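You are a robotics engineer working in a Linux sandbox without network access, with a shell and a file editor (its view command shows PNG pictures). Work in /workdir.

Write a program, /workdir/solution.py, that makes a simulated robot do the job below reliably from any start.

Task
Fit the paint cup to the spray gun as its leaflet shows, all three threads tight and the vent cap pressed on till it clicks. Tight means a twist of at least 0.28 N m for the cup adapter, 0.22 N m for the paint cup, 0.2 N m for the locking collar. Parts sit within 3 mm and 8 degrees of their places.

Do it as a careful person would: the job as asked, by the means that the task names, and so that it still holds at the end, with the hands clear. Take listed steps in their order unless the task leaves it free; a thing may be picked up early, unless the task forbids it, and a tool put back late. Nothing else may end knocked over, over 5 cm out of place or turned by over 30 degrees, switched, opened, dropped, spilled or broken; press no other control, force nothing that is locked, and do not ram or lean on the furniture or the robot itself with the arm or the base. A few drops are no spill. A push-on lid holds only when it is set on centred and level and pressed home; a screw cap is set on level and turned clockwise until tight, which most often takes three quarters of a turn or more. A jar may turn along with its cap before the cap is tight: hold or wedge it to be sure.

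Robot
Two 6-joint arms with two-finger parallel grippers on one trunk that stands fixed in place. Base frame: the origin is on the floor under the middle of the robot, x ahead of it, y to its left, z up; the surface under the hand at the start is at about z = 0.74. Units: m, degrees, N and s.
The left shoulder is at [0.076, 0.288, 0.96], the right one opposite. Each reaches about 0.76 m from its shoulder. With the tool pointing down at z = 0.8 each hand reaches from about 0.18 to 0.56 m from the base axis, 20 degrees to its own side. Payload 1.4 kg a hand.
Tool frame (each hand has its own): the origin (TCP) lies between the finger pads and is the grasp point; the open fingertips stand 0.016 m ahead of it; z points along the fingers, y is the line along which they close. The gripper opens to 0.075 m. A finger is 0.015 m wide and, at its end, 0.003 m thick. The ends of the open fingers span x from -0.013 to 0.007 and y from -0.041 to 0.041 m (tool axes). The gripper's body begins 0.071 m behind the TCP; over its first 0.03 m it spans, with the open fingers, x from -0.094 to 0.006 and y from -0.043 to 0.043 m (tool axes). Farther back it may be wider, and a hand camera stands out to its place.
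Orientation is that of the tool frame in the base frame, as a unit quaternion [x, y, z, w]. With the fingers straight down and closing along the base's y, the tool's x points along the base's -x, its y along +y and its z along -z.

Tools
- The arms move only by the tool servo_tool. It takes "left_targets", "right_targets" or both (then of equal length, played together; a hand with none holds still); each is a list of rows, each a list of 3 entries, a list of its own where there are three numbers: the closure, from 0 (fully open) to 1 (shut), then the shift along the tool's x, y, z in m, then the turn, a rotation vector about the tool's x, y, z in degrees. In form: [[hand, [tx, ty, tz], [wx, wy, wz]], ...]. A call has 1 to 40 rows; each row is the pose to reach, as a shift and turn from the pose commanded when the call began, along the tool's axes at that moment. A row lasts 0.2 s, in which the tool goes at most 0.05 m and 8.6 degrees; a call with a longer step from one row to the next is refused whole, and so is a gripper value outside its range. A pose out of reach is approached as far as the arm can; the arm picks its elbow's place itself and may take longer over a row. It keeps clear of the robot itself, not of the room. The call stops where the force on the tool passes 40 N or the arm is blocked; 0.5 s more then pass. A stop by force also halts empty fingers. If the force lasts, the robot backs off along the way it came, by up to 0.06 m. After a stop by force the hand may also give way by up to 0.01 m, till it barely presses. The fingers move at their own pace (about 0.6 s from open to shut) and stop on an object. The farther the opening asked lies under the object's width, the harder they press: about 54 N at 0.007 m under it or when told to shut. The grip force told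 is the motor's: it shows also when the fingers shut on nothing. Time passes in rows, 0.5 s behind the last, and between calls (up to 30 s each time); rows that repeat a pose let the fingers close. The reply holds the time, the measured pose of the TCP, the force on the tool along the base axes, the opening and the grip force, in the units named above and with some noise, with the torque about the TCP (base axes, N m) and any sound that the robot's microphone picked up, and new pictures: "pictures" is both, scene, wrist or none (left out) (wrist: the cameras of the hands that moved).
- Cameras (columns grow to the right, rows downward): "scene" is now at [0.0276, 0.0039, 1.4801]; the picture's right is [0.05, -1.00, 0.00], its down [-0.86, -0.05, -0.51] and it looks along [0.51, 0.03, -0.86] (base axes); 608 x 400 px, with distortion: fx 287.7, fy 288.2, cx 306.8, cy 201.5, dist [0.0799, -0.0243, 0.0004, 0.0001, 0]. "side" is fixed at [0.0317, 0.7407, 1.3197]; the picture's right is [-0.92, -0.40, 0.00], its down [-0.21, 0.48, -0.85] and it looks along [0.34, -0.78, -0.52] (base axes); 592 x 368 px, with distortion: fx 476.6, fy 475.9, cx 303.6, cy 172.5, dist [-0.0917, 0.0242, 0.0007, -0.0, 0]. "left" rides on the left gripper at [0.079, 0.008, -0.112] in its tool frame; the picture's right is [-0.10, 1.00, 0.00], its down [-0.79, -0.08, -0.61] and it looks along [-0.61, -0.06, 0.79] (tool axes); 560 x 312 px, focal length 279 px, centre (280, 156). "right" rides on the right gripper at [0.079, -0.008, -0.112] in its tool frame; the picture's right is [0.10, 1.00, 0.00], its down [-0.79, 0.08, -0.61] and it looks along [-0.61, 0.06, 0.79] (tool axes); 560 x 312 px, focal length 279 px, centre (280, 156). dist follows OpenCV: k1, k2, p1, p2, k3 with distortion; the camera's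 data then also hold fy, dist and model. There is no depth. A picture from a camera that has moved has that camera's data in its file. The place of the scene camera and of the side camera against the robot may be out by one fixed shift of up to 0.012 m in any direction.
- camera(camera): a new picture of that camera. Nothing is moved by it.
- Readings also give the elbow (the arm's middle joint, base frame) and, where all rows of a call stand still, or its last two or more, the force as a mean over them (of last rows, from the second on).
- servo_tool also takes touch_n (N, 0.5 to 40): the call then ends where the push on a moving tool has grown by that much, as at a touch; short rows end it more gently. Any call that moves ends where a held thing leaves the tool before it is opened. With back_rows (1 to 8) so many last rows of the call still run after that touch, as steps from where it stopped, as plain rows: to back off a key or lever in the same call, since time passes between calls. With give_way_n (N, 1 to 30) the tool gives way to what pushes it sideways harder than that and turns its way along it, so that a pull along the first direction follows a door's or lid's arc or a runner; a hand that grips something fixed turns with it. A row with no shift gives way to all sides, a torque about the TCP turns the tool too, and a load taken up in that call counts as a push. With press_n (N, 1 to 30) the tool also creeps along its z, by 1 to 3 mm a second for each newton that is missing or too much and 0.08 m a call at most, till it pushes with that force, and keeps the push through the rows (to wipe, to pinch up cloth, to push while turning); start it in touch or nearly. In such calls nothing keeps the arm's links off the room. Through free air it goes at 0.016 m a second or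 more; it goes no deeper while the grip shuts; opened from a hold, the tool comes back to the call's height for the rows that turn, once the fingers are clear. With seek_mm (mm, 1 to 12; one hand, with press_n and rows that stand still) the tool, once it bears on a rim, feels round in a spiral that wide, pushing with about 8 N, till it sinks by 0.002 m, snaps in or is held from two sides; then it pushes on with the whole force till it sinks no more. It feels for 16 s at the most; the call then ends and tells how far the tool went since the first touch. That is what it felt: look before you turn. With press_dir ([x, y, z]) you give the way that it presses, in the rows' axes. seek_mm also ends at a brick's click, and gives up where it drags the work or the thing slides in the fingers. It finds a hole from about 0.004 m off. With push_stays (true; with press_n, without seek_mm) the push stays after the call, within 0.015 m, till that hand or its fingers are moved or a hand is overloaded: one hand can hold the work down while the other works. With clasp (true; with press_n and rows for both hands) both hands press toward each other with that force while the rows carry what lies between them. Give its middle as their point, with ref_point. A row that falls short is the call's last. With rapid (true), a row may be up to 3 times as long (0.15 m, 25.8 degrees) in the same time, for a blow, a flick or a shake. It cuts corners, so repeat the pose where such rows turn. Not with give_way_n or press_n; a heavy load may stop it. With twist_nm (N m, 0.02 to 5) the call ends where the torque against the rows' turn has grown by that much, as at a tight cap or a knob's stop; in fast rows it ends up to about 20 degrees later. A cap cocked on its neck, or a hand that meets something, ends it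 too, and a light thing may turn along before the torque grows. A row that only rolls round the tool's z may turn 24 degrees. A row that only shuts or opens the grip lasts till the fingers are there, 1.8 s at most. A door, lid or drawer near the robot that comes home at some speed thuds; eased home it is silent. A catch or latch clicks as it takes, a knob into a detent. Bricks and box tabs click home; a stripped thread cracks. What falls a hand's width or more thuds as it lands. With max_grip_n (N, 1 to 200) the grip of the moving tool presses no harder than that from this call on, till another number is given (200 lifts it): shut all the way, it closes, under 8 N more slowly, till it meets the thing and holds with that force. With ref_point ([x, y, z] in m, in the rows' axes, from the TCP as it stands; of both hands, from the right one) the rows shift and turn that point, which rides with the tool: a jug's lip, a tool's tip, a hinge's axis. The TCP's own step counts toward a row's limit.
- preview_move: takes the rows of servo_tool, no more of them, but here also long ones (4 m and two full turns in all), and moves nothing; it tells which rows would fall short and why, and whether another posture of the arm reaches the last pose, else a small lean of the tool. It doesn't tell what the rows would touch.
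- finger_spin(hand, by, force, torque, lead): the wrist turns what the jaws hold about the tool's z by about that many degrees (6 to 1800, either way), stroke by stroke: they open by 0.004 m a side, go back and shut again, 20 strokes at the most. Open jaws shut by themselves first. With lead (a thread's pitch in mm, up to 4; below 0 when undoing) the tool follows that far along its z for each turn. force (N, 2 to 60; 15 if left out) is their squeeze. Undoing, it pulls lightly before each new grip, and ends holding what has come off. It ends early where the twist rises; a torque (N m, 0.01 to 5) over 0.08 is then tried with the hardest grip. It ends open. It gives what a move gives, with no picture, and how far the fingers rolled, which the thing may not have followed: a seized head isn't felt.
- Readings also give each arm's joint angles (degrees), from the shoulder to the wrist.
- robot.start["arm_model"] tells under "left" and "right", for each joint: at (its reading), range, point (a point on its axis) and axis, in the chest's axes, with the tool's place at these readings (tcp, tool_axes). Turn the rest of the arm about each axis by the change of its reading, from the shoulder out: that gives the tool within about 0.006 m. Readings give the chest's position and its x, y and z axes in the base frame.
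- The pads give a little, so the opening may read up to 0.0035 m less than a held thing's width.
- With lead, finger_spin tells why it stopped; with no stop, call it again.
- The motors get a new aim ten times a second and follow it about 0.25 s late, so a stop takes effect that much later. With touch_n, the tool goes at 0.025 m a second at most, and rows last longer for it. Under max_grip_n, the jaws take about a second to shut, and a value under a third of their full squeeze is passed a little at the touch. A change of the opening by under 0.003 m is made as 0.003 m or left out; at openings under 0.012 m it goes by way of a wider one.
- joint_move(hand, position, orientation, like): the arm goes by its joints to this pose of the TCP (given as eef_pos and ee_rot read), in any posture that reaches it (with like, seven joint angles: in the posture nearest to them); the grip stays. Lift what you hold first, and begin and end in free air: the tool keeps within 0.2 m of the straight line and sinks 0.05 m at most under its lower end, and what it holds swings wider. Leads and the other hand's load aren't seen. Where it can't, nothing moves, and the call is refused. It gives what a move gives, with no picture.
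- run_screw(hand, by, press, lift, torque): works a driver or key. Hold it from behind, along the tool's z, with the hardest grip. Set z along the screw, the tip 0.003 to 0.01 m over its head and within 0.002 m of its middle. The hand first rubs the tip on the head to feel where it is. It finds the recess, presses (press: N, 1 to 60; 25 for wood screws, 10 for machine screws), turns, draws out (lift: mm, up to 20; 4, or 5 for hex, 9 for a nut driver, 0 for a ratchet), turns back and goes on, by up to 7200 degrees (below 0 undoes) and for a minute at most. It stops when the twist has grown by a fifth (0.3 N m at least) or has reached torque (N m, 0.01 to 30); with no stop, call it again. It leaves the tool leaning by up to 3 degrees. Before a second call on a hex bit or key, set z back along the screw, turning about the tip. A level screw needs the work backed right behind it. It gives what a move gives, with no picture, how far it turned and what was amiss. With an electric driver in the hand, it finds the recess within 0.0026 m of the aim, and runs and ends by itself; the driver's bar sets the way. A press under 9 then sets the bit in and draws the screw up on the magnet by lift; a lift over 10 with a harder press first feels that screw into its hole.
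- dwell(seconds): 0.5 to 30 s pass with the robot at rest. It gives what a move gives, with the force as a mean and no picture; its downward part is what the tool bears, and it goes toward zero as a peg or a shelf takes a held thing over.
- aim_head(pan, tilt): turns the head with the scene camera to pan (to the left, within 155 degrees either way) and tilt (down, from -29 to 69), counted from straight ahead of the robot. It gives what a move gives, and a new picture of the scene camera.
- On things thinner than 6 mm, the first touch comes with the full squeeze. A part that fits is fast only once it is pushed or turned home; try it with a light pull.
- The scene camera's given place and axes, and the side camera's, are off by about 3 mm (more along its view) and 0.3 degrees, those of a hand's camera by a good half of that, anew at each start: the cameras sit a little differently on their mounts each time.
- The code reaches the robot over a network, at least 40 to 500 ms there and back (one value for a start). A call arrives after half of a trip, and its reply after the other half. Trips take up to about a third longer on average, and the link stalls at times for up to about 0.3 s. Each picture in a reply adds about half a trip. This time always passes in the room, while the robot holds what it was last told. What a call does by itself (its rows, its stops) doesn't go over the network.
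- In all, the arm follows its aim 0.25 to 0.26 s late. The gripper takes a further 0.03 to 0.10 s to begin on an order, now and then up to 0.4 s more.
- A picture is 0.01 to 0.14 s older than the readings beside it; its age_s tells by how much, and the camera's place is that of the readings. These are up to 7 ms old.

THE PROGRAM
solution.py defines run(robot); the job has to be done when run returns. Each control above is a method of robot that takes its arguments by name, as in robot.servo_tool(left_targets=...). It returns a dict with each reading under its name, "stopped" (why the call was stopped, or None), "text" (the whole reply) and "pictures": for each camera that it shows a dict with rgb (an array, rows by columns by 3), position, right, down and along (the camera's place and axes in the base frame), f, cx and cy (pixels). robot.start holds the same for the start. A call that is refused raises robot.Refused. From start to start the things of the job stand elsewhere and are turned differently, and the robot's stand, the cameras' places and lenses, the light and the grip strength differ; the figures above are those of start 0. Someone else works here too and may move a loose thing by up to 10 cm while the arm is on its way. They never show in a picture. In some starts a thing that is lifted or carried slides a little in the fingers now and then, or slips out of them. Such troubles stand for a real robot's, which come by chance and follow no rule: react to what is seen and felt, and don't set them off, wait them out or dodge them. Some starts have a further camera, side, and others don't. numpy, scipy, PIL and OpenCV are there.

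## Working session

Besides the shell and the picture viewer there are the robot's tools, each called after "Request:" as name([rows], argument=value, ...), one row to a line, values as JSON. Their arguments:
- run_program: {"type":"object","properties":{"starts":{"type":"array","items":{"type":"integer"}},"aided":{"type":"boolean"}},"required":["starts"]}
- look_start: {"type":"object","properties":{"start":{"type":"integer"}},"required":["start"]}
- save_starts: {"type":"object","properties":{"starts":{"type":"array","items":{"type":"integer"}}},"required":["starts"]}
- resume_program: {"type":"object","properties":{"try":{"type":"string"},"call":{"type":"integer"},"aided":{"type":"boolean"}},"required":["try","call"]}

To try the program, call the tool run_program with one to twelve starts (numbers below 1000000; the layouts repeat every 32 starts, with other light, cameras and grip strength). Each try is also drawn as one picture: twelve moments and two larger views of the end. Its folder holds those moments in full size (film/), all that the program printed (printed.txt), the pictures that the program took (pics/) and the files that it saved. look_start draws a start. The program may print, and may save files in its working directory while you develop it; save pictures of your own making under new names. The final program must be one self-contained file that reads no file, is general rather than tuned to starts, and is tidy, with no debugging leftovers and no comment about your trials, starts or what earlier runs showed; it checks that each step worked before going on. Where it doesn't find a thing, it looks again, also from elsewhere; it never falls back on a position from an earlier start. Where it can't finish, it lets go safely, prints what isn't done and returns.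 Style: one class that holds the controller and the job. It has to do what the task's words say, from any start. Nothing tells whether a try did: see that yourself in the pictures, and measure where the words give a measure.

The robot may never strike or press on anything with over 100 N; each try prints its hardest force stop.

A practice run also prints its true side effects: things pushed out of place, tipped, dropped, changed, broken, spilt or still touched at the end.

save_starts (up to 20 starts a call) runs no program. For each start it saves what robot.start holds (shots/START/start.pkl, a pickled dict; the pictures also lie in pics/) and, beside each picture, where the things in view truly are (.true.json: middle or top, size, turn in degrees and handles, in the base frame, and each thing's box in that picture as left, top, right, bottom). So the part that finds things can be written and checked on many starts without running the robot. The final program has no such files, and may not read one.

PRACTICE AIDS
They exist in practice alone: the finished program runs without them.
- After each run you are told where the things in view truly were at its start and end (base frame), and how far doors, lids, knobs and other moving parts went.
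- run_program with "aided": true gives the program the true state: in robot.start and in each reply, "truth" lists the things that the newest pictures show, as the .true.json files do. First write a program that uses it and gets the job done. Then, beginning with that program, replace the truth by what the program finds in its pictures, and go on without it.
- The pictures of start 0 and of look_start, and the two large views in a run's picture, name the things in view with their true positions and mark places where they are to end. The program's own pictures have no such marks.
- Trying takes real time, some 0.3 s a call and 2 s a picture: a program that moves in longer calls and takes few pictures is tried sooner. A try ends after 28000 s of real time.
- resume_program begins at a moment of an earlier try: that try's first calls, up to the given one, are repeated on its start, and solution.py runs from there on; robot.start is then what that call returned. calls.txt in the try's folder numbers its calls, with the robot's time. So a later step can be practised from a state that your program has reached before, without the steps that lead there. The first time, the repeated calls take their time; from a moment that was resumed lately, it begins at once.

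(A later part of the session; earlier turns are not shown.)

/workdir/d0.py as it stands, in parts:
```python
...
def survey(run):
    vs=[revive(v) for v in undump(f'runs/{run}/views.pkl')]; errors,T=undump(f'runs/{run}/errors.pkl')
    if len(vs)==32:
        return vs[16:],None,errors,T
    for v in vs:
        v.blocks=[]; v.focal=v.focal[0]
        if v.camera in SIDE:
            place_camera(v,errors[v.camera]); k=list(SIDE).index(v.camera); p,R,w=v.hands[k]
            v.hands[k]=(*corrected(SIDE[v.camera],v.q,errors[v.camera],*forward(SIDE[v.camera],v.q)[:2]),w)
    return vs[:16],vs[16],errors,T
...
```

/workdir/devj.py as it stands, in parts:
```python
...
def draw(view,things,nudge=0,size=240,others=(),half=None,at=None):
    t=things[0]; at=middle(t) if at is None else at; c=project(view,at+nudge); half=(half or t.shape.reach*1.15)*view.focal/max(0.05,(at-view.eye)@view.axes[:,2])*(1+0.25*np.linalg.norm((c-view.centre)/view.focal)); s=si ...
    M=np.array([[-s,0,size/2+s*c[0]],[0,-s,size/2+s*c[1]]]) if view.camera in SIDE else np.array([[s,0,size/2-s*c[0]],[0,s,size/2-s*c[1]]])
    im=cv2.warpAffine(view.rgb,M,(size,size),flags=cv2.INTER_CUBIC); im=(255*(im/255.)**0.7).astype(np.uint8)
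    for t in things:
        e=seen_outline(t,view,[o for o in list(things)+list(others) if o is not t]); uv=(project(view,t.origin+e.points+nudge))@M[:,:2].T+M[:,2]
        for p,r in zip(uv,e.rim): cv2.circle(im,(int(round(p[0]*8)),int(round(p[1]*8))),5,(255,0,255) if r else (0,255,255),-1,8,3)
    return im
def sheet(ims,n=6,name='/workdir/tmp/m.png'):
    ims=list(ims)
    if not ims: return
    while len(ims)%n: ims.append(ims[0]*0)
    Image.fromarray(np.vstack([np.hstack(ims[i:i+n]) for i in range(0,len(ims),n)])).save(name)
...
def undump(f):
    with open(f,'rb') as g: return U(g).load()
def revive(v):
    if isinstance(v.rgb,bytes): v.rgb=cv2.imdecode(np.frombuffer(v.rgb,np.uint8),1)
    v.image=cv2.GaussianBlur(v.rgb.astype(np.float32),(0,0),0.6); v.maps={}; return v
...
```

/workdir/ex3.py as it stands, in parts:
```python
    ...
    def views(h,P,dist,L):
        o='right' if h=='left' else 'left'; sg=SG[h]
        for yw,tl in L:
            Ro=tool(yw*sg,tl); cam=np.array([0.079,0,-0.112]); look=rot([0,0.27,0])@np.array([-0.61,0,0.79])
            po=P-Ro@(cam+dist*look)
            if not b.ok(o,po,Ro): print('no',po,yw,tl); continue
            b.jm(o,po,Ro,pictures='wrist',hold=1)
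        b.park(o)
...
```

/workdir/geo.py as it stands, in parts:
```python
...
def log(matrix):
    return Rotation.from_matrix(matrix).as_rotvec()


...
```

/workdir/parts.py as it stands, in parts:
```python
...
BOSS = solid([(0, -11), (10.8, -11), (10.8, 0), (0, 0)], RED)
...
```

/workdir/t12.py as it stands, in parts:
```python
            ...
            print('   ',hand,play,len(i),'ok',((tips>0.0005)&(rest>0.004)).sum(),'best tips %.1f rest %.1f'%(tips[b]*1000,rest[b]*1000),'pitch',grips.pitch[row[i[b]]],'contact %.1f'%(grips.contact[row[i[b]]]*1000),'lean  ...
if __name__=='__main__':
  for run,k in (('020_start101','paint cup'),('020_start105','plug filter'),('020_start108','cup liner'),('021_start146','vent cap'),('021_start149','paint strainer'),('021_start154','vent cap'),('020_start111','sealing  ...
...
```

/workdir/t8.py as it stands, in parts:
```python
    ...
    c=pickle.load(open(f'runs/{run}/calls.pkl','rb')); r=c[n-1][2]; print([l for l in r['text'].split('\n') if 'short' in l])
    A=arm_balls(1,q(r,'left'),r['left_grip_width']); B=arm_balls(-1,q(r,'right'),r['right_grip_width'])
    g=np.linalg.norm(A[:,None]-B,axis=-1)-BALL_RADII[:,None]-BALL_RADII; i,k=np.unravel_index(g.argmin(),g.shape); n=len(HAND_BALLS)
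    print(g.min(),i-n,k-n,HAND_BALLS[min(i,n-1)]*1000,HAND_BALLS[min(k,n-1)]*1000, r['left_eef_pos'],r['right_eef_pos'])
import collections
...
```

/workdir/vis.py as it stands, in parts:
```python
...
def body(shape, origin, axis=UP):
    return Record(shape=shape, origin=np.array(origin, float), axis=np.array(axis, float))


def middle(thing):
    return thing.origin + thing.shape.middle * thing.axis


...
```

```bash
cd /workdir && ls runs/022_start1 && grep -n "====" runs/022_start1/log.txt && awk '/==== vent/{p=1} p' runs/022_start1/log.txt | sed -E 's/ tcp \[[^]]*\]//; s/ +/ /g; s/\[ /[/g; s/, / /g' | cut -c1-210 | head -70
```

```text
calls.pkl
calls.txt
cp107.pkl
cp255.pkl
cp341.pkl
cp498.pkl
cp56.pkl
cp570.pkl
cp664.pkl
cp729.pkl
cp888.pkl
film
film.png
log.txt
pics
printed.txt
sheet0.png
sheet1.png
sheet2.png
sheet3.png
sheet4.png
solution.py
views.pkl
12:[56 62] ==== sealing ring real 185
29:[107 163] ==== cup adapter real 327
72:[255 398] ==== plug filter real 648
109:[341 528] ==== paint cup real 808
165:[498 770] ==== cup liner real 1156
187:[570 867] ==== paint strainer real 1314
217:[664 1003] ==== cup lid real 1497
234:[729 1094] ==== locking collar real 1633
277:[888 1329] ==== vent cap real 2084
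[888 1329] ==== vent cap real 2084
[896 1342] close cap 0.74 [-125.5 -201.3 -105.3] tilt 1 vs truth [-3.5 2.7 1.7] tilt 0 age 0
[896 1342] plan cap left pitch 30 level 10.7 contact 8.0 cost 1.8 z [-48.4 -16.5 -85.9] 
[901 1354] sight 0.52 sup 0.57 moved [-0.8 -0.3 -0.6] own [-135.8 -44. -97.4]
[906 1360] shut part lag [2.9 -1.7 0.7] F [-0.3 -0.9 -0.9] T [0.03 0.01 0.01] w 0.019 22.5
[917 1377] line cap own 0.49 0 1.1 sup 0.66 0.69 at [-2.1 -2.5 22.3] lean 0.6 gun [1. 0.1] vs truth [1.6 -0.4 -0. ] tilt 1 age 0
[918 1379] hover part [-0.7 -1.1 13.4] lag [-2. -1.7 -0.9] F [0.4 -1.1 -0.3] T [0.03 0.01 -0.01] w 0.019 22.7
[919 1381] hover part [1.4 1.8 11.2] lag [-0.8 -0. -0.2] F [0.6 -0.2 0.1] T [0.01 -0.01 0.0] w 0.019 22.6
[920 1382] hover part [0.2 0.4 10.6] lag [-0.9 0.4 -0.1] F [-0.2 0.1 0.5] T [0.05 0.0 0.01] w 0.019 22.2
[921 1384] dab 0 part [3. -1. 8.3] lag [1.8 -0.7 4.6] F [0.4 0.2 2.8] T [0.02 0.02 -0.01] w 0.019 22.1
[922 1386] dab 1 part [1.1 0.2 8.1] lag [1.4 -0. 4.4] F [0.4 0.0 1.9] T [-0.02 0.04 0.02] w 0.019 22.7
[923 1388] dab 2 part [-0.6 -0.1 5. ] lag [0.3 -0.2 1.2] F [0.5 0.1 1.2] T [0.01 0.01 -0.05] w 0.019 23.1
[924 1390] sink 2.0 part [-0.2 -0.1 4. ] lag [0.4 -0.2 3.2] F [0.2 -0.1 0.0] T [0.03 0.01 0.0] w 0.019 23.1
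[925 1390] sink 3.0 part [0.7 -0.7 1.9] lag [1.2 -0.8 4.1] F [0.3 0.2 1.8] T [0.01 0.03 0.01] w 0.019 22.6
[926 1392] sink 5.5 part [1.3 -1.2 1.5] lag [2.1 -1.7 6.7] F [0.5 0.1 3.5] T [-0.02 0.01 0.01] w 0.019 22.6
[934 1401] line cap own 0.57 0 0.0 sup 0.63 0.66 at [1.1 0.1 1.9] lean 1.1 gun [1.2 0.1] vs truth [1.5 0.4 -0.5] tilt 2 age 0
[945 1415] inspect cap 0.78 sup 0.65 0.72 at [1. -0.1 1.6] lean 0.8 gun [1. 0.1] vs truth [2.2 0.1 0.3] tilt 0 age 0
[948 1419] sight 0.57 sup 0.64 moved [-0.7 0.6 1.4] own [90.2 -53.8 -146.6]
[952 1424] press 3 [-0.7 0. 1.5] part lag [1.8 -1.6 8.3] F [0.4 -0.2 4.1] T [0.0 -0.01 -0.02] w 0.0008 0.1
[953 1425] press 6 [-2. 0.4 0.6] part lag [3.3 -3.1 14. ] F [0.0 -0.4 6.0] T [0.0 0.0 -0.02] w 0.0008 0.1
[954 1427] press 9 [-2.4 0.3 0. ] part lag [5.7 -5.2 20. ] F [-0.3 1.4 8.6] T [-0.03 0.02 -0.02] w 0.0008 0.1
[955 1428] press 12 [-2.5 -0.1 -0.6] part lag [8.4 -7.5 25.7] F [0.3 0.6 12.1] T [-0.05 0.05 0.0] w 0.0008 0.0
[956 1430] press 15 [-1.8 1. -1.1] part lag [12.1 -8.6 31.5] F [-0.5 -0.2 15.0] T [-0.01 0.02 0.02] w 0.0008 0.0
[957 1431] > heard: snap
[957 1431] press 18 [-0.9 0.6 -1.4] part lag [16.1 -11.1 37.3] F [-0.3 0.2 18.0] T [-0.03 0.03 -0.01] w 0.0008 0.2
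[958 1432] press 21 [-0.9 0.7 -1.7] part lag [19.3 -13.2 42.9] F [-0.3 -0.9 21.1] T [-0.03 0.02 -0.01] w 0.0008 0.0
[959 1434] press 24 [-2.2 1. -2.8] part lag [21.4 -15.1 47.5] F [-0.2 -0.8 22.4] T [0.0 -0.01 -0.02] w 0.0008 0.0
[960 1435] press 27 [-2.9 1.3 -6. ] part lag [24.2 -17.3 50. ] F [0.1 0.3 25.1] T [-0.04 0.03 0.01] w 0.0008 0.1
[961 1436] press 30 [-3.1 1.8 -7.1] part lag [27.5 -19.2 54.3] F [-0.3 -0.4 25.8] T [-0.04 0.02 0.02] w 0.0008 0.0
[962 1438] press 33 [-2.9 1.7 -7.4] part lag [31.2 -21.8 59.2] F [0.9 -0.7 30.7] T [-0.05 0.0 -0.01] w 0.0008 0.0
[963 1439] press 36 [-3.4 2.3 -7.8] part lag [34.5 -23.6 63.8] F [-0.3 -0.3 32.3] T [-0.03 0.03 -0.02] w 0.0008 0.1
[971 1451] inspect cap 0.80 sup 0.61 0.73 at [0.7 0.1 0.5] lean 1.1 gun [0.7 0.1] vs truth [1.3 -0.7 0.2] tilt 0 age 0
[974 1455] sight 0.59 sup 0.64 moved [-0.5 0.4 0.5] own [87.9 -56.6 -147.2]
[977 1459] press 3 [-0.4 -0.6 -0.1] part lag [2.1 -2.3 6.7] F [0.3 -0.6 6.5] T [0.0 0.03 0.02] w 0.0 19.6
[978 1461] press 6 [-0.6 0.1 -0.3] part lag [4.6 -3.4 13.2] F [0.4 0.3 5.7] T [-0.04 0.01 0.01] w 0.0 20.0
[979 1462] press 9 [-0.5 0.3 -0.5] part lag [7.4 -5.1 19.5] F [0.9 -0.7 8.6] T [0.01 0.02 0.01] w 0.0 19.4
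[980 1463] press 12 [-0.4 0.4 -1. ] part lag [10.4 -7. 25.4] F [0.3 -0.8 12.3] T [0.02 0.04 0.0] w 0.0 19.9
[981 1465] press 15 [-0.6 0.2 -1.3] part lag [13.2 -9.3 31.3] F [0.0 0.6 15.6] T [0.02 0.01 -0.04] w 0.0 20.4
[982 1466] press 18 [-0.8 0.2 -1.5] part lag [16.1 -11.4 37.1] F [-0.2 1.0 18.2] T [-0.01 0.03 -0.02] w 0.0 20.1
[983 1468] press 21 [-1.4 0.1 -1.7] part lag [18.6 -13.7 42.8] F [-0.1 -0.1 20.1] T [-0.06 0.03 0.0] w 0.0 20.1
[984 1469] press 24 [-2.1 0.6 -2.6] part lag [21.4 -15.5 47.7] F [0.0 0.7 22.9] T [-0.04 0.02 0.02] w 0.0 20.3
[985 1470] press 27 [-2.7 1. -6.6] part lag [24.4 -17.4 49.3] F [0.3 -0.2 24.0] T [-0.02 0.03 -0.01] w 0.0 19.6
[986 1472] press 30 [-2.7 1.4 -7.1] part lag [27.8 -19.5 54.2] F [-1.3 0.9 26.3] T [-0.04 0.0 -0.01] w 0.0 19.7
[987 1473] press 33 [-2.7 1.8 -7.3] part lag [31.5 -21.7 59.4] F [-0.5 -0.8 29.5] T [-0.05 0.01 0.03] w 0.0 20.1
[988 1474] press 36 [-3.7 0.9 -7.7] part lag [34. -24.9 63.9] F [0.5 0.1 32.5] T [-0.05 -0.01 0.0] w 0.0 19.8
[996 1486] inspect cap 0.81 sup 0.63 0.72 at [0.7 -0.1 0.6] lean 1.0 gun [0.8 0.2] vs truth [1.4 -0.5 0.3] tilt 0 age 0
[999 1490] sight 0.58 sup 0.65 moved [0.1 -0.1 0. ] own [87.5 -58.4 -146.6]
[1002 1495] press 3 [0.3 0.5 0.6] part lag [2.7 -1.2 7.4] F [-0.1 -0.5 3.2] T [0.01 -0.02 0.02] w 0.0 14.7
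[1003 1496] press 6 [0.1 0.7 0.2] part lag [5.2 -2.9 13.6] F [-0.3 0.1 4.3] T [-0.01 -0.01 0.0] w 0.0 14.7
[1004 1497] press 9 [-0.7 0.4 -0.1] part lag [7.3 -5.1 19.9] F [-0.1 0.8 7.6] T [0.02 -0.01 -0.01] w 0.0 15.9
[1005 1499] press 12 [-0.1 1. -0.3] part lag [10.6 -6.5 26.1] F [-0.5 0.2 11.6] T [0.0 0.05 0.07] w 0.0 15.3
[1006 1500] press 15 [-0.5 0.9 -0.6] part lag [13.3 -8.7 32. ] F [-0.5 -1.2 14.4] T [0.01 0.03 -0.02] w 0.0 15.3
[1007 1502] press 18 [-0.3 0.9 -1.1] part lag [16.6 -10.8 37.6] F [-0.6 0.2 17.1] T [-0.01 0.02 -0.03] w 0.0 16.1
[1008 1503] press 21 [-0.6 1. -1.4] part lag [19.6 -13. 43.2] F [0.0 -1.4 21.1] T [-0.04 0.05 -0.04] w 0.0 15.3
[1009 1504] press 24 [-1.7 1.8 -3. ] part lag [21.7 -14.5 47.3] F [-1.2 -0.3 22.6] T [-0.01 0.01 0.01] w 0.0 15.1
[1010 1506] press 27 [-1.9 1.7 -6.1] part lag [25.1 -17. 49.9] F [0.0 0.8 25.0] T [-0.03 0.02 0.02] w 0.0 15.3
[1011 1507] press 30 [-2.3 2.4 -6.7] part lag [28.2 -18.7 54.7] F [-0.8 -1.0 27.9] T [-0.04 0.0 0.01] w 0.0 15.6
[1012 1508] press 33 [-2.6 2.5 -7. ] part lag [31.5 -21.1 59.6] F [0.2 -0.4 30.3] T [-0.05 0.03 0.02] w 0.0 15.1
[1013 1510] press 36 [-2.7 2.2 -7.8] part lag [35. -23.9 63.9] F [-0.1 0.3 33.8] T [-0.04 0.06 0.04] w 0.0 15.1
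[1021 1521] inspect cap 0.79 sup 0.63 0.71 at [0.6 -0. 0.5] lean 1.0 gun [0.9 0.1] vs truth [1.6 -0.8 0.2] tilt 0 age 0
[1024 1526] sight 0.58 sup 0.65 moved [0. -0.1 0.1] own [86.8 -58.8 -146.1]
[1027 1530] press 3 [-0.4 0.9 0.6] part lag [2.1 -0.8 7.4] F [-0.2 0.0 2.8] T [0.02 0.01 -0.02] w 0.0 17.6
[1028 1532] press 6 [-0.7 0.7 0.2] part lag [4.5 -2.9 13.7] F [0.1 0.1 7.5] T [-0.02 0.02 -0.03] w 0.0 17.9
[1029 1533] press 9 [-0.8 1.1 -0.1] part lag [7.1 -4.4 19.9] F [0.5 -1.8 9.5] T [0.01 0.03 0.02] w 0.0 17.8
[1030 1534] press 12 [-0.8 1.3 -0.4] part lag [10. -6.2 25.9] F [-0.6 1.1 11.8] T [-0.01 0.01 0.02] w 0.0 17.6
[1031 1536] press 15 [-1. 1.3 -0.7] part lag [12.8 -8.2 31.9] F [0.3 -0.4 14.9] T [0.0 0.02 -0.02] w 0.0 17.6
[1032 1537] press 18 [-1.3 1. -1. ] part lag [15.6 -10.7 37.6] F [-0.2 0.3 17.1] T [-0.04 0.01 0.03] w 0.0 17.6
[1033 1538] press 21 [-1. 1.7 -1.5] part lag [19.1 -12.3 43. ] F [0.2 -0.5 21.4] T [-0.01 0.03 -0.03] w 0.0 17.7
[1034 1540] press 24 [-1.6 2.1 -2.6] part lag [21.9 -14.1 47.7] F [-0.1 0.8 23.2] T [-0.04 -0.01 0.04] w 0.0 17.9
[1035 1541] press 27 [-2.3 2.3 -5.7] part lag [24.7 -16.4 50.2] F [0.4 0.9 25.5] T [-0.01 0.02 0.04] w 0.0 17.9
```

```bash
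cd /workdir && for r in runs/022_*; do echo == $r; grep -h "   >" $r/log.txt | sed -E 's/^\[[0-9]+ [0-9]+\] +> //; s/[0-9.]+/N/g' | cut -c1-150 | sort | uniq -c | sort -rn | head -8; grep -B1 -A1 "heard" $r/log.txt | cut -c1-90| head -12;  grep "====\|END" $r/log.txt | tr '\n' ' '; echo; done
```

```text
== runs/022_start1
      6 stopped in row N (left hand): the torque grew by the amount asked; the commanded pose is now the measured one
      4 left hand out of reach, approached as far as the arm can: row N (row N: the arm would meet the robot's body; short by N m and N degrees)
      3 left hand out of reach, approached as far as the arm can: row N (row N: the arm would meet the other arm; short by N m and N degrees)
      1 heard: snap
[956 1430] press 15 [-1.8  1.  -1.1] part  tcp [ 346.2  106.2 1005.5] lag [12.1 -8.6 31.5]
[957 1431]    > heard: snap
[957 1431] press 18 [-0.9  0.6 -1.4] part  tcp [ 347.2  105.8 1005.2] lag [ 16.1 -11.1  37
[56 62] ==== sealing ring real 185 [107 163] ==== cup adapter real 327 [255 398] ==== plug filter real 648 [341 528] ==== paint cup real 808 [498 770] ==== cup liner real 1156 [570 867] ==== paint strainer real 1314 [664 1003] ==== cup lid real 1497 [729 1094] ==== locking collar real 1633 [888 1329] ==== vent cap real 2084 [1224 1808] END real 2905 
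== runs/022_start17
     10 stopped in row N (left hand): the arm was blocked (hand on something outside); the commanded pose is now the measured one
      5 stopped in row N (left hand): the torque grew by the amount asked; the commanded pose is now the measured one
      1 stopped in row N (left hand): the arm was blocked (arm near the other arm); the commanded pose is now the measured one
      1 right hand out of reach, approached as far as the arm can: row N (row N: the arm would meet the other arm; short by N m and N degrees)
      1 heard: snap
[1127 1757] sight 0.54 sup 0.44 moved [-0.8  0.7  1.2] own [  93.3  -82.8 -127.2]
[1132 1764]    > heard: snap
[1132 1764] press 3 [-0.8 -0.  -0.9] part  tcp [ 448.5    5.1 1003.1] lag [ 2.8 -2.8 11.6]
[56 68] ==== sealing ring real 202 [151 246] ==== cup adapter real 448 [330 533] ==== plug filter real 839 [442 686] ==== paint cup real 1036 [663 1045] ==== cup liner real 1596 [726 1138] ==== paint strainer real 1730 [804 1254] ==== cup lid real 1924 [858 1338] ==== locking collar real 2040 [1025 1598] ==== vent cap real 2485 [1368 2110] END real 3287 
== runs/022_start2
      5 stopped in row N (left hand): the torque grew by the amount asked; the commanded pose is now the measured one
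      1 stopped in row N (left hand): the arm was blocked (hand on something outside); the commanded pose is now the measured one
      1 heard: thud
      1 heard: snap
[1123 1985] inspect liner 0.26 sup 0.64 0.24 at [1.4 2.8 3.9] lean 0.8 gun [1. 0.] vs trut
[1125 1988]    > heard: thud
[1149 2016] spot liner 0.61 [-39.1  97.3 -91.3] tilt 180 vs truth [0.9 1.3 1.7] tilt 180 a
--
[1655 2791] press 21 [-5.3  2.7 -7. ] part  tcp [489.7  57.6 997.5] lag [ 40.2 -25.9  79.1
[1656 2792]    > heard: snap
[1656 2792] press 24 [-4.4  3.3 -8.7] part  tcp [490.6  58.1 995.8] lag [ 48.7 -30.1  87.5
[62 106] ==== sealing ring real 280 [124 204] ==== cup adapter real 416 [313 492] ==== plug filter real 802 [374 580] ==== paint cup real 907 [567 879] ==== cup liner real 1354 [1253 2198] ==== paint strainer real 3145 [1316 2289] ==== cup lid real 3277 [1381 2383] ==== locking collar real 3409 [1589 2696] ==== vent cap real 4000 [2593 4243] END real 5877 
== runs/022_start31
      3 stopped in row N (left hand): the torque grew by the amount asked; the commanded pose is now the measured one
      1 heard: thud
[531 817] SETBACK the plug filter does not slip onto its mate
[533 818]    > heard: thud
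[542 833] inspect filter 0.02 sup 0.30 0.17 at [ 0.4  1.2 12.2] lean 0.6 gun [-0.  -0.2] v
[62 103] ==== sealing ring real 244 [116 182] ==== cup adapter real 349 [292 455] ==== plug filter real 701 [685 1152] END real 1618 
== runs/022_start4
      6 stopped in row N (left hand): the arm was blocked; the commanded pose is now the measured one
      2 stopped in row N (left hand): the torque grew by the amount asked; the commanded pose is now the measured one
      2 stopped in row N (left hand): the arm was blocked (hand on the robot's body); the commanded pose is now the measured one
      1 heard: thud | stopped in row N (right hand): the held thing left the tool; the commanded pose is now the measured one
[407 751] line cup own 0.22 0 1.6 sup 0.51 0.26 at [-11.1  16.5  30. ] lean 3.4 gun [ 0.3 
[409 756]    > heard: thud | stopped in row 5 (right hand): the held thing left the tool; 
[409 756] SETBACK the paint cup slipped out of the fingers
[56 85] ==== sealing ring real 217 [108 204] ==== cup adapter real 373 [292 541] ==== plug filter real 833 [355 654] ==== paint cup real 967 [1065 2373] END real 3146 
== runs/022_start7
      9 stopped in row N (left hand): the torque grew by the amount asked; the commanded pose is now the measured one
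      1 heard: snap
[1035 1642] press 18 [-2.3  1.2 -3.5] part  tcp [ 395.4   55.7 1002.7] lag [ 16.8 -13.9  4
[1036 1643]    > heard: snap
[1036 1643] press 21 [-2.4  1.4 -4.5] part  tcp [ 395.4   55.8 1001.6] lag [ 20.5 -16.7  5
[83 160] ==== sealing ring real 361 [133 235] ==== cup adapter real 457 [305 506] ==== plug filter real 792 [358 584] ==== paint cup real 886 [576 943] ==== cup liner real 1405 [640 1037] ==== paint strainer real 1550 [695 1115] ==== cup lid real 1655 [768 1231] ==== locking collar real 1818 [927 1471] ==== vent cap real 2219 [1303 2028] END real 3231 
```

```bash
cd /workdir && cat > lg.sh <<'EOF'
#!/bin/bash
# compact log: lg.sh run [from] [to] [width]
awk -v a=${2:-0} -v b=${3:-99999} '{n=substr($1,2)+0; if(n>=a&&n<=b) print}' runs/$1/log.txt | sed -E 's/ tcp \[[^]]*\]//; s/ +/ /g; s/\[ /[/g; s/, / /g; s/; the commanded pose is now the measured one//; s/ age 0//; s/ part lag/ lag/' | cut -c1-${4:-190}
EOF
cat > sm.sh <<'EOF'
#!/bin/bash
# summary of a run without the small steps
./lg.sh $1 ${2:-0} ${3:-9999} 220 | grep -v "hover\|sink\|shut\|torque grew" | awk '{ if ($3=="dab") { printf "d"; nl=1 } else if ($3=="turn") { printf " t%s:%s", $4,$6; nl=1 } else if ($3=="snug") { printf " snug%s:%s", substr($4,1,1),$6; nl=1 } else if ($3=="tight") { printf " T%s:%s", $4,$6; nl=1 } else if ($3=="press") { printf " p%s", $4; nl=1 } else { if (nl) print ""; nl=0; print substr($0,1,'${4:-150}') } }'; echo
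EOF
./sm.sh 022_start31 290 600
```

```text
[292 455] inspect adapter 0.58 sup 0.65 0.58 at [0.1 -0.1 0.2] lean 1.0 gun [0. 0.1] vs truth [0.3 -0.1 0.2] tilt 0
[292 455] ==== plug filter real 701
[298 464] close filter 0.74 [-131.4 343.9 -101.2] tilt 1 vs truth [-4.4 -0.1 0.8] tilt 0
[298 464] gone cup 0.40
[298 464] plan filter left pitch -5 level 19.5 contact 9.5 cost 1.1 z [-9.6 3.5 -99.5] 
[301 470] sight 0.49 sup 0.57 moved [-0.3 0.3 0.3] own [63.8 -29.2 -169. ]
[314 487] PREVIEW right hand would fall short: row 12 13 14 15 (row 12: the arm would meet the other arm; short by 0.01 m and 2.0 degrees; another pos
[318 494] line filter own 0.52 -24 4.4 sup 0.56 0.38 at [-5.6 -10.3 26.7] lean 26.1 gun [0.3 0.1] vs truth [-2.6 -4.7 -0.5] tilt 1
[327 504] line filter own 0.57 0 1.8 sup 0.52 0.50 at [1.2 -0.3 21.3] lean 1.2 gun [0.2 0.2] vs truth [-2.4 -5.2 -0.7] tilt 26
dddddddddd
[348 537] line filter own 0.55 0 0.0 sup 0.53 0.47 at [2.8 3.5 18.3] lean 0.7 gun [0. 0.] vs truth [1.7 -2.5 1.3] tilt 27
[357 546] line filter own 0.56 0 0.8 sup 0.53 0.51 at [0.2 0.4 22.9] lean 1.3 gun [0.2 -0. ] vs truth [1.5 -2.8 0.9] tilt 26
dddddddddd
[376 577] line filter own 0.53 0 0.0 sup 0.55 0.47 at [0.7 -0.1 19. ] lean 0.4 gun [0.1 -0.2] vs truth [2.7 -2.2 1. ] tilt 26
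dddddddddd
[396 609] line filter own 0.59 0 1.1 sup 0.53 0.43 at [-0.6 -0.4 16.3] lean 2.2 gun [0.4 0.3] vs truth [4.3 -1.9 0.3] tilt 26
dddddddddd
[417 642] line filter own 0.61 0 0.0 sup 0.55 0.46 at [0.2 0.5 16.9] lean 0.6 gun [0.3 -0.1] vs truth [4.3 -2.6 0.9] tilt 26
dddddddddd
[438 674] line filter own 0.65 0 1.1 sup 0.52 0.45 at [0.7 -0.6 17.1] lean 1.6 gun [0.2 0. ] vs truth [6.9 -2.2 1.1] tilt 26
dddddddddd
[459 707] line filter own 0.65 0 1.1 sup 0.54 0.44 at [-0.1 -2.1 18.4] lean 2.2 gun [0.2 0.3] vs truth [6.9 -6.3 2.4] tilt 28
dddddddddd
[480 740] line filter own 0.64 0 0.0 sup 0.54 0.48 at [0.2 -0.5 17.4] lean 0.6 gun [0.2 0.3] vs truth [8.3 -6.4 2.4] tilt 26
dddddddddd
[500 771] line filter own 0.62 0 0.0 sup 0.53 0.46 at [-0.1 -0.5 17.4] lean 0.6 gun [0.1 0.4] vs truth [7.9 -7.2 2.4] tilt 26
dddddddddd
[521 804] line filter own 0.66 0 0.8 sup 0.49 0.49 at [0.6 -0.9 11.8] lean 0.7 gun [0.3 0.3] vs truth [10. -7.8 -1.2] tilt 26
d
[531 817] SETBACK the plug filter does not slip onto its mate
[533 818] > heard: thud
[542 833] inspect filter 0.02 sup 0.30 0.17 at [0.4 1.2 12.2] lean 0.6 gun [-0. -0.2] vs truth [28.4 -99.1 154.2] tilt 90
[548 840] close filter 0.10 [3.4 3.3 -106.1] tilt 15 vs truth [31.4 -96.7 1.9] tilt 90
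[557 851] spot filter 0.36 [-26.8 96.4 -111.2] tilt 89 vs truth [1.2 -3.6 -3.2] tilt 90
[563 867] close filter 0.52 [-24.8 95.9 -112.9] tilt 89 vs truth [3.2 -4.1 -4.9] tilt 90
[563 867] SETBACK neither hand can get at the plug filter
[569 887] inspect filter 0.17 sup 0.44 0.29 at [-0.1 -0.6 -1.3] lean 1.3 gun [0.2 -0.3] vs truth [28.1 -100.5 140.7] tilt 90
[575 894] close filter 0.54 [-31.3 98. -106.8] tilt 88 vs truth [-3.3 -2. 1.2] tilt 90
[575 894] SETBACK neither hand can get at the plug filter
[581 914] inspect filter 0.13 sup 0.61 0.33 at [0.4 0.2 -1.8] lean 0.3 gun [0.5 -0.2] vs truth [28.7 -99.9 140.2] tilt 90
[587 922] close filter 0.52 [-28.4 99.9 -107.8] tilt 90 vs truth [-0.4 -0.1 0.2] tilt 90
[587 922] SETBACK neither hand can get at the plug filter
[593 939] inspect filter 0.11 sup 0.62 0.28 at [0.2 -0. -1.8] lean 0.8 gun [0.8 -0.2] vs truth [28.8 -100. 140.2] tilt 90
[599 947] close filter 0.53 [-29.2 99.7 -107.6] tilt 90 vs truth [-1.2 -0.3 0.4] tilt 90
[599 947] SETBACK neither hand can get at the plug filter
```

```bash
cd /workdir && ./lg.sh 022_start4 355 470 200
```

```text
[355 654] inspect filter 0.52 sup 0.67 0.63 at [0.9 -0.4 0.2] lean 2.5 gun [0.3 0.1] vs truth [-0.3 -1. 0.2] tilt 0
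[355 654] ==== paint cup real 967
[361 664] close cup 0.52 [-147. -30.6 -83.7] tilt 1 vs truth [-1. -2.6 -0.7] tilt 0
[361 664] plan cup right pitch 20 level 38.4 contact 26.0 cost 0.3 z [-27.9 22.9 -93.3] 
[366 680] sight 0.43 sup 0.42 moved [0.8 -0.6 0.9] own [-101.6 85. -123. ]
[369 685] shut lag [2.1 0.1 -0.2] F [0.2 -0.2 1.1] T [-0.01 0.0 0.01] w 0.051 20.6
[380 705] line cup own 0.23 8 1.2 sup 0.51 0.20 at [-17.4 11. 39.1] lean 7.7 gun [0.9 -0.3] vs truth [1.6 -0.4 26.7] tilt 4
[389 721] line cup own 0.20 0 3.9 sup 0.50 0.21 at [-13.1 13.5 31. ] lean 4.4 gun [0.5 -0.1] vs truth [1.4 -3.3 20.9] tilt 7
[398 737] line cup own 0.22 0 1.4 sup 0.52 0.26 at [-13.3 14.5 30.4] lean 4.1 gun [0.5 0. ] vs truth [1.1 -2.1 19.3] tilt 6
[407 751] line cup own 0.22 0 1.6 sup 0.51 0.26 at [-11.1 16.5 30. ] lean 3.4 gun [0.3 -0.1] vs truth [0.5 -1.1 20. ] tilt 6
[409 756] > heard: thud | stopped in row 5 (right hand): the held thing left the tool
[409 756] SETBACK the paint cup slipped out of the fingers
[417 770] inspect cup 0.11 sup 0.37 0.21 at [1.1 -2.1 4.1] lean 0.2 gun [0. 0.1] vs truth [-145.9 -101.1 154.1] tilt 91
[425 786] close cup 0.19 [11.1 -50.8 -89.1] tilt 89 vs truth [-135.9 -149.8 7.9] tilt 91
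[434 801] spot cup 0.54 [145.2 104. -96.3] tilt 90 vs truth [-1.8 5. 0.7] tilt 91
[442 844] close cup 0.37 [147. 100.6 -93.4] tilt 91 vs truth [-0. 1.6 3.6] tilt 91
[444 851] > stopped in row 10 (left hand): the arm was blocked (hand on the robot's body)
[444 851] SETBACK the left arm was stopped on its way: stopped in row 10 (left hand): the arm was blocked (hand on the robot's body)
[450 862] inspect cup 0.12 sup 0.68 0.24 at [-0.9 1. 3.4] lean 0.8 gun [0.1 0.3] vs truth [-146.6 -98.2 153.4] tilt 91
[456 872] close cup 0.29 [151.2 98.8 -96.2] tilt 93 vs truth [5.2 -0.2 0.8] tilt 91
[465 889] spot cup 0.25 [72.9 -442.7 -97.7] tilt 90 vs truth [-73.1 -541.7 -0.7] tilt 91
```

```bash
cd /workdir && cat > pv.py <<'EOF'
# pv.py run n1,n2.. name : raw crops with truth centre marks
from devj import *
import sys
def load(run): return undump(f'runs/{run}/views.pkl')
def crop(v,at,half,size=260,things=()):
    v=revive(copy.copy(v)); t=list(things) or [body(BOSS,at+9)]
    return draw(v,t,size=size,at=at,half=half)
if __name__=='__main__':
    vs=load(sys.argv[1]); a,b=int(sys.argv[2]),int(sys.argv[3]); ims=[]
    for v in vs:
        if a<=v.n<=b:
            v=revive(v); im=np.ascontiguousarray((255*(v.rgb[::-1,::-1]/255.)**0.8).astype(np.uint8)); cv2.putText(im,f'{v.n} {v.camera}',(2,14),0,0.5,(255,255,0)); ims.append(im)
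    sheet(ims,int(sys.argv[4]) if len(sys.argv)>4 else 3)
EOF
python pv.py 022_start4 366 389 3
```

```text
(no output)
```

View /workdir/tmp/m.png

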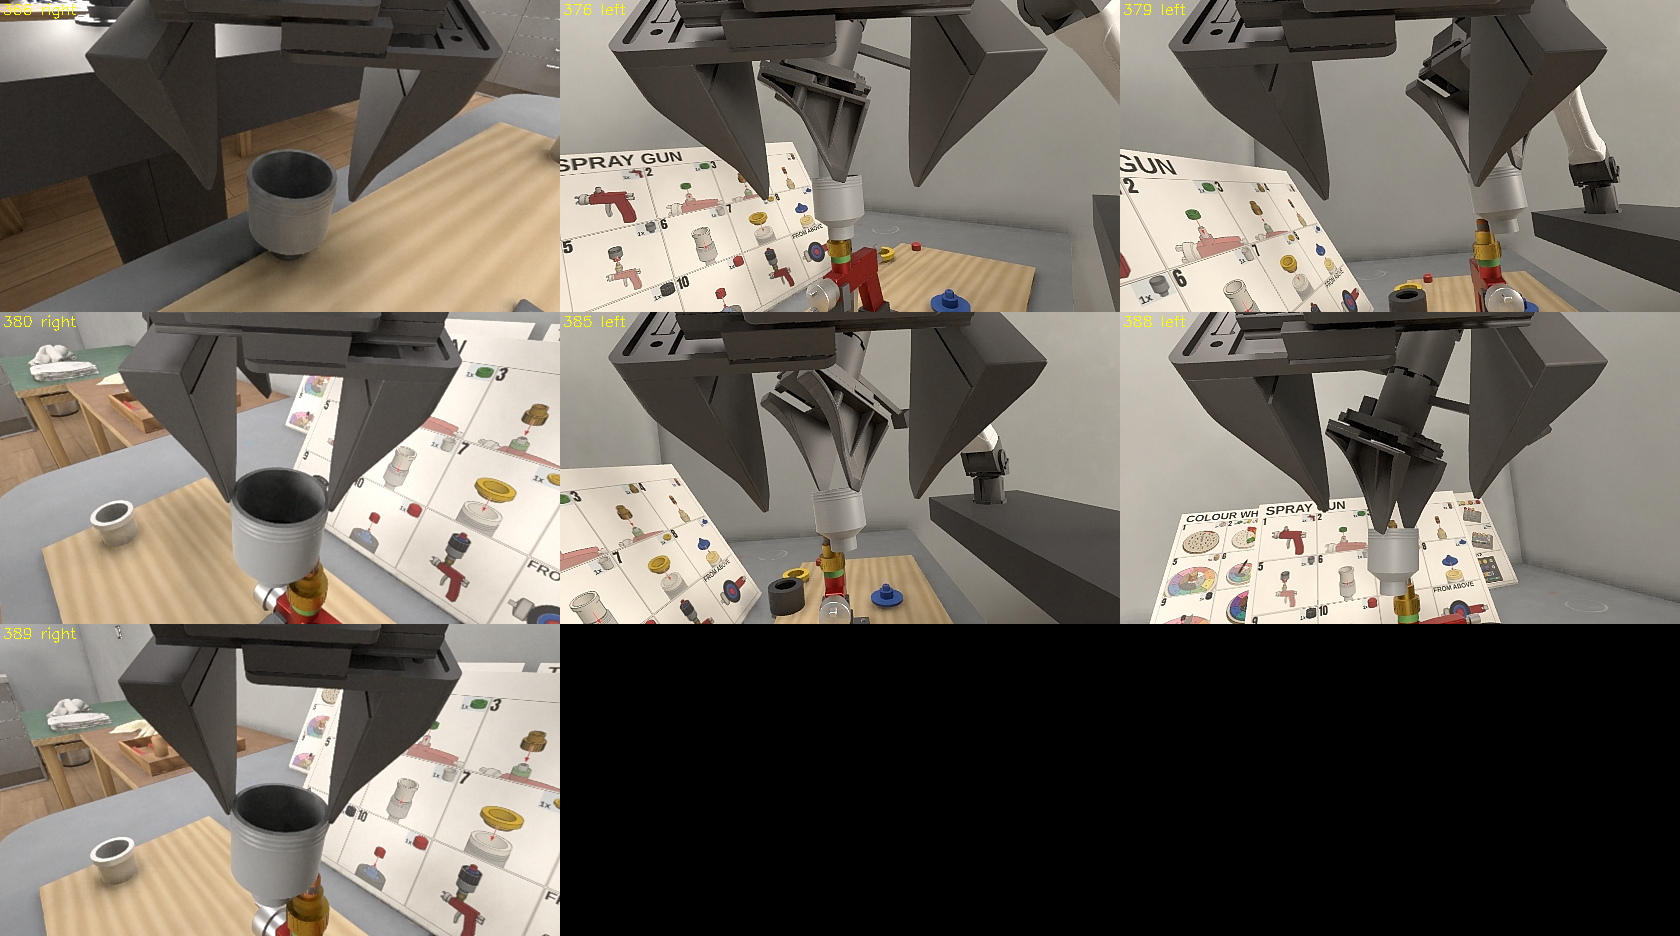

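```bash
cd /workdir && python - <<'EOF'
from pv import *
vs=load('022_start31'); ims=[]
for v in vs:
    if 300<=v.n<=380:
        t=v.held['left'] or v.loose.get('plug filter')
        ims.append(crop(v,middle(t),0.028,330,[t])); cv2.putText(ims[-1],f'{v.n} {v.camera}',(2,14),0,0.5,(255,255,0))
sheet(ims,5)
import pickle
C=pickle.load(open('runs/022_start4/calls.pkl','rb'))
for i in range(366,380):
    c=C[i]; r=c[2]; print(i+1,c[0],r['clock'],r['right_grip_width'],r['right_finger_force'],r['right_ft_force'],r['right_eef_pos'],[ (k,len(v)) for k,v in c[1].items() if k.endswith('targets')])
EOF
```

```text
367 servo_tool 681.6 0.0711 0.1 [0.6, 0.4, -0.3] [0.2559, 0.0201, 0.8062] [('right_targets', 4)]
368 servo_tool 682.9 0.0711 0.1 [-0.4, 0.0, 0.8] [0.2545, 0.0195, 0.8002] [('right_targets', 2)]
369 servo_tool 685.3 0.051 20.6 [0.2, -0.2, 1.1] [0.2534, 0.0186, 0.7982] [('right_targets', 1)]
370 servo_tool 686.6 0.051 20.1 [-0.3, 1.0, -0.4] [0.2518, 0.0154, 0.7987] [('right_targets', 2)]
371 servo_tool 688.9 0.0496 23.3 [0.2, 0.3, 0.5] [0.2533, 0.0177, 0.8391] [('right_targets', 4)]
372 preview 688.9 0.0496 23.3 [0.2, 0.3, 0.5] [0.2533, 0.0177, 0.8391] [('right_targets', 17)]
373 servo_tool 693.7 0.0496 22.9 [-2.0, 1.4, -0.5] [0.3838, 0.0586, 0.9717] [('right_targets', 17)]
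374 preview 693.7 0.0496 22.9 [-2.0, 1.4, -0.5] [0.3838, 0.0586, 0.9717] [('left_targets', 11)]
375 servo_tool 697.4 0.0496 23.8 [-2.4, 0.5, 0.3] [0.3838, 0.0585, 0.9716] [('left_targets', 11)]
376 servo_tool 698.5 0.0496 23.2 [-2.1, 1.5, -0.1] [0.3839, 0.0585, 0.9716] [('left_targets', 1)]
377 preview 698.5 0.0496 23.2 [-2.1, 1.5, -0.1] [0.3839, 0.0585, 0.9716] [('left_targets', 10)]
378 servo_tool 702.5 0.0496 23.1 [-2.0, 1.4, -0.2] [0.384, 0.0585, 0.9715] [('left_targets', 10)]
379 servo_tool 703.6 0.0496 23.2 [-2.5, 0.4, -0.5] [0.384, 0.0585, 0.9715] [('left_targets', 1)]
380 servo_tool 704.9 0.0496 23.2 [-3.1, 0.6, 0.6] [0.384, 0.0585, 0.9715] [('right_targets', 1)]
```

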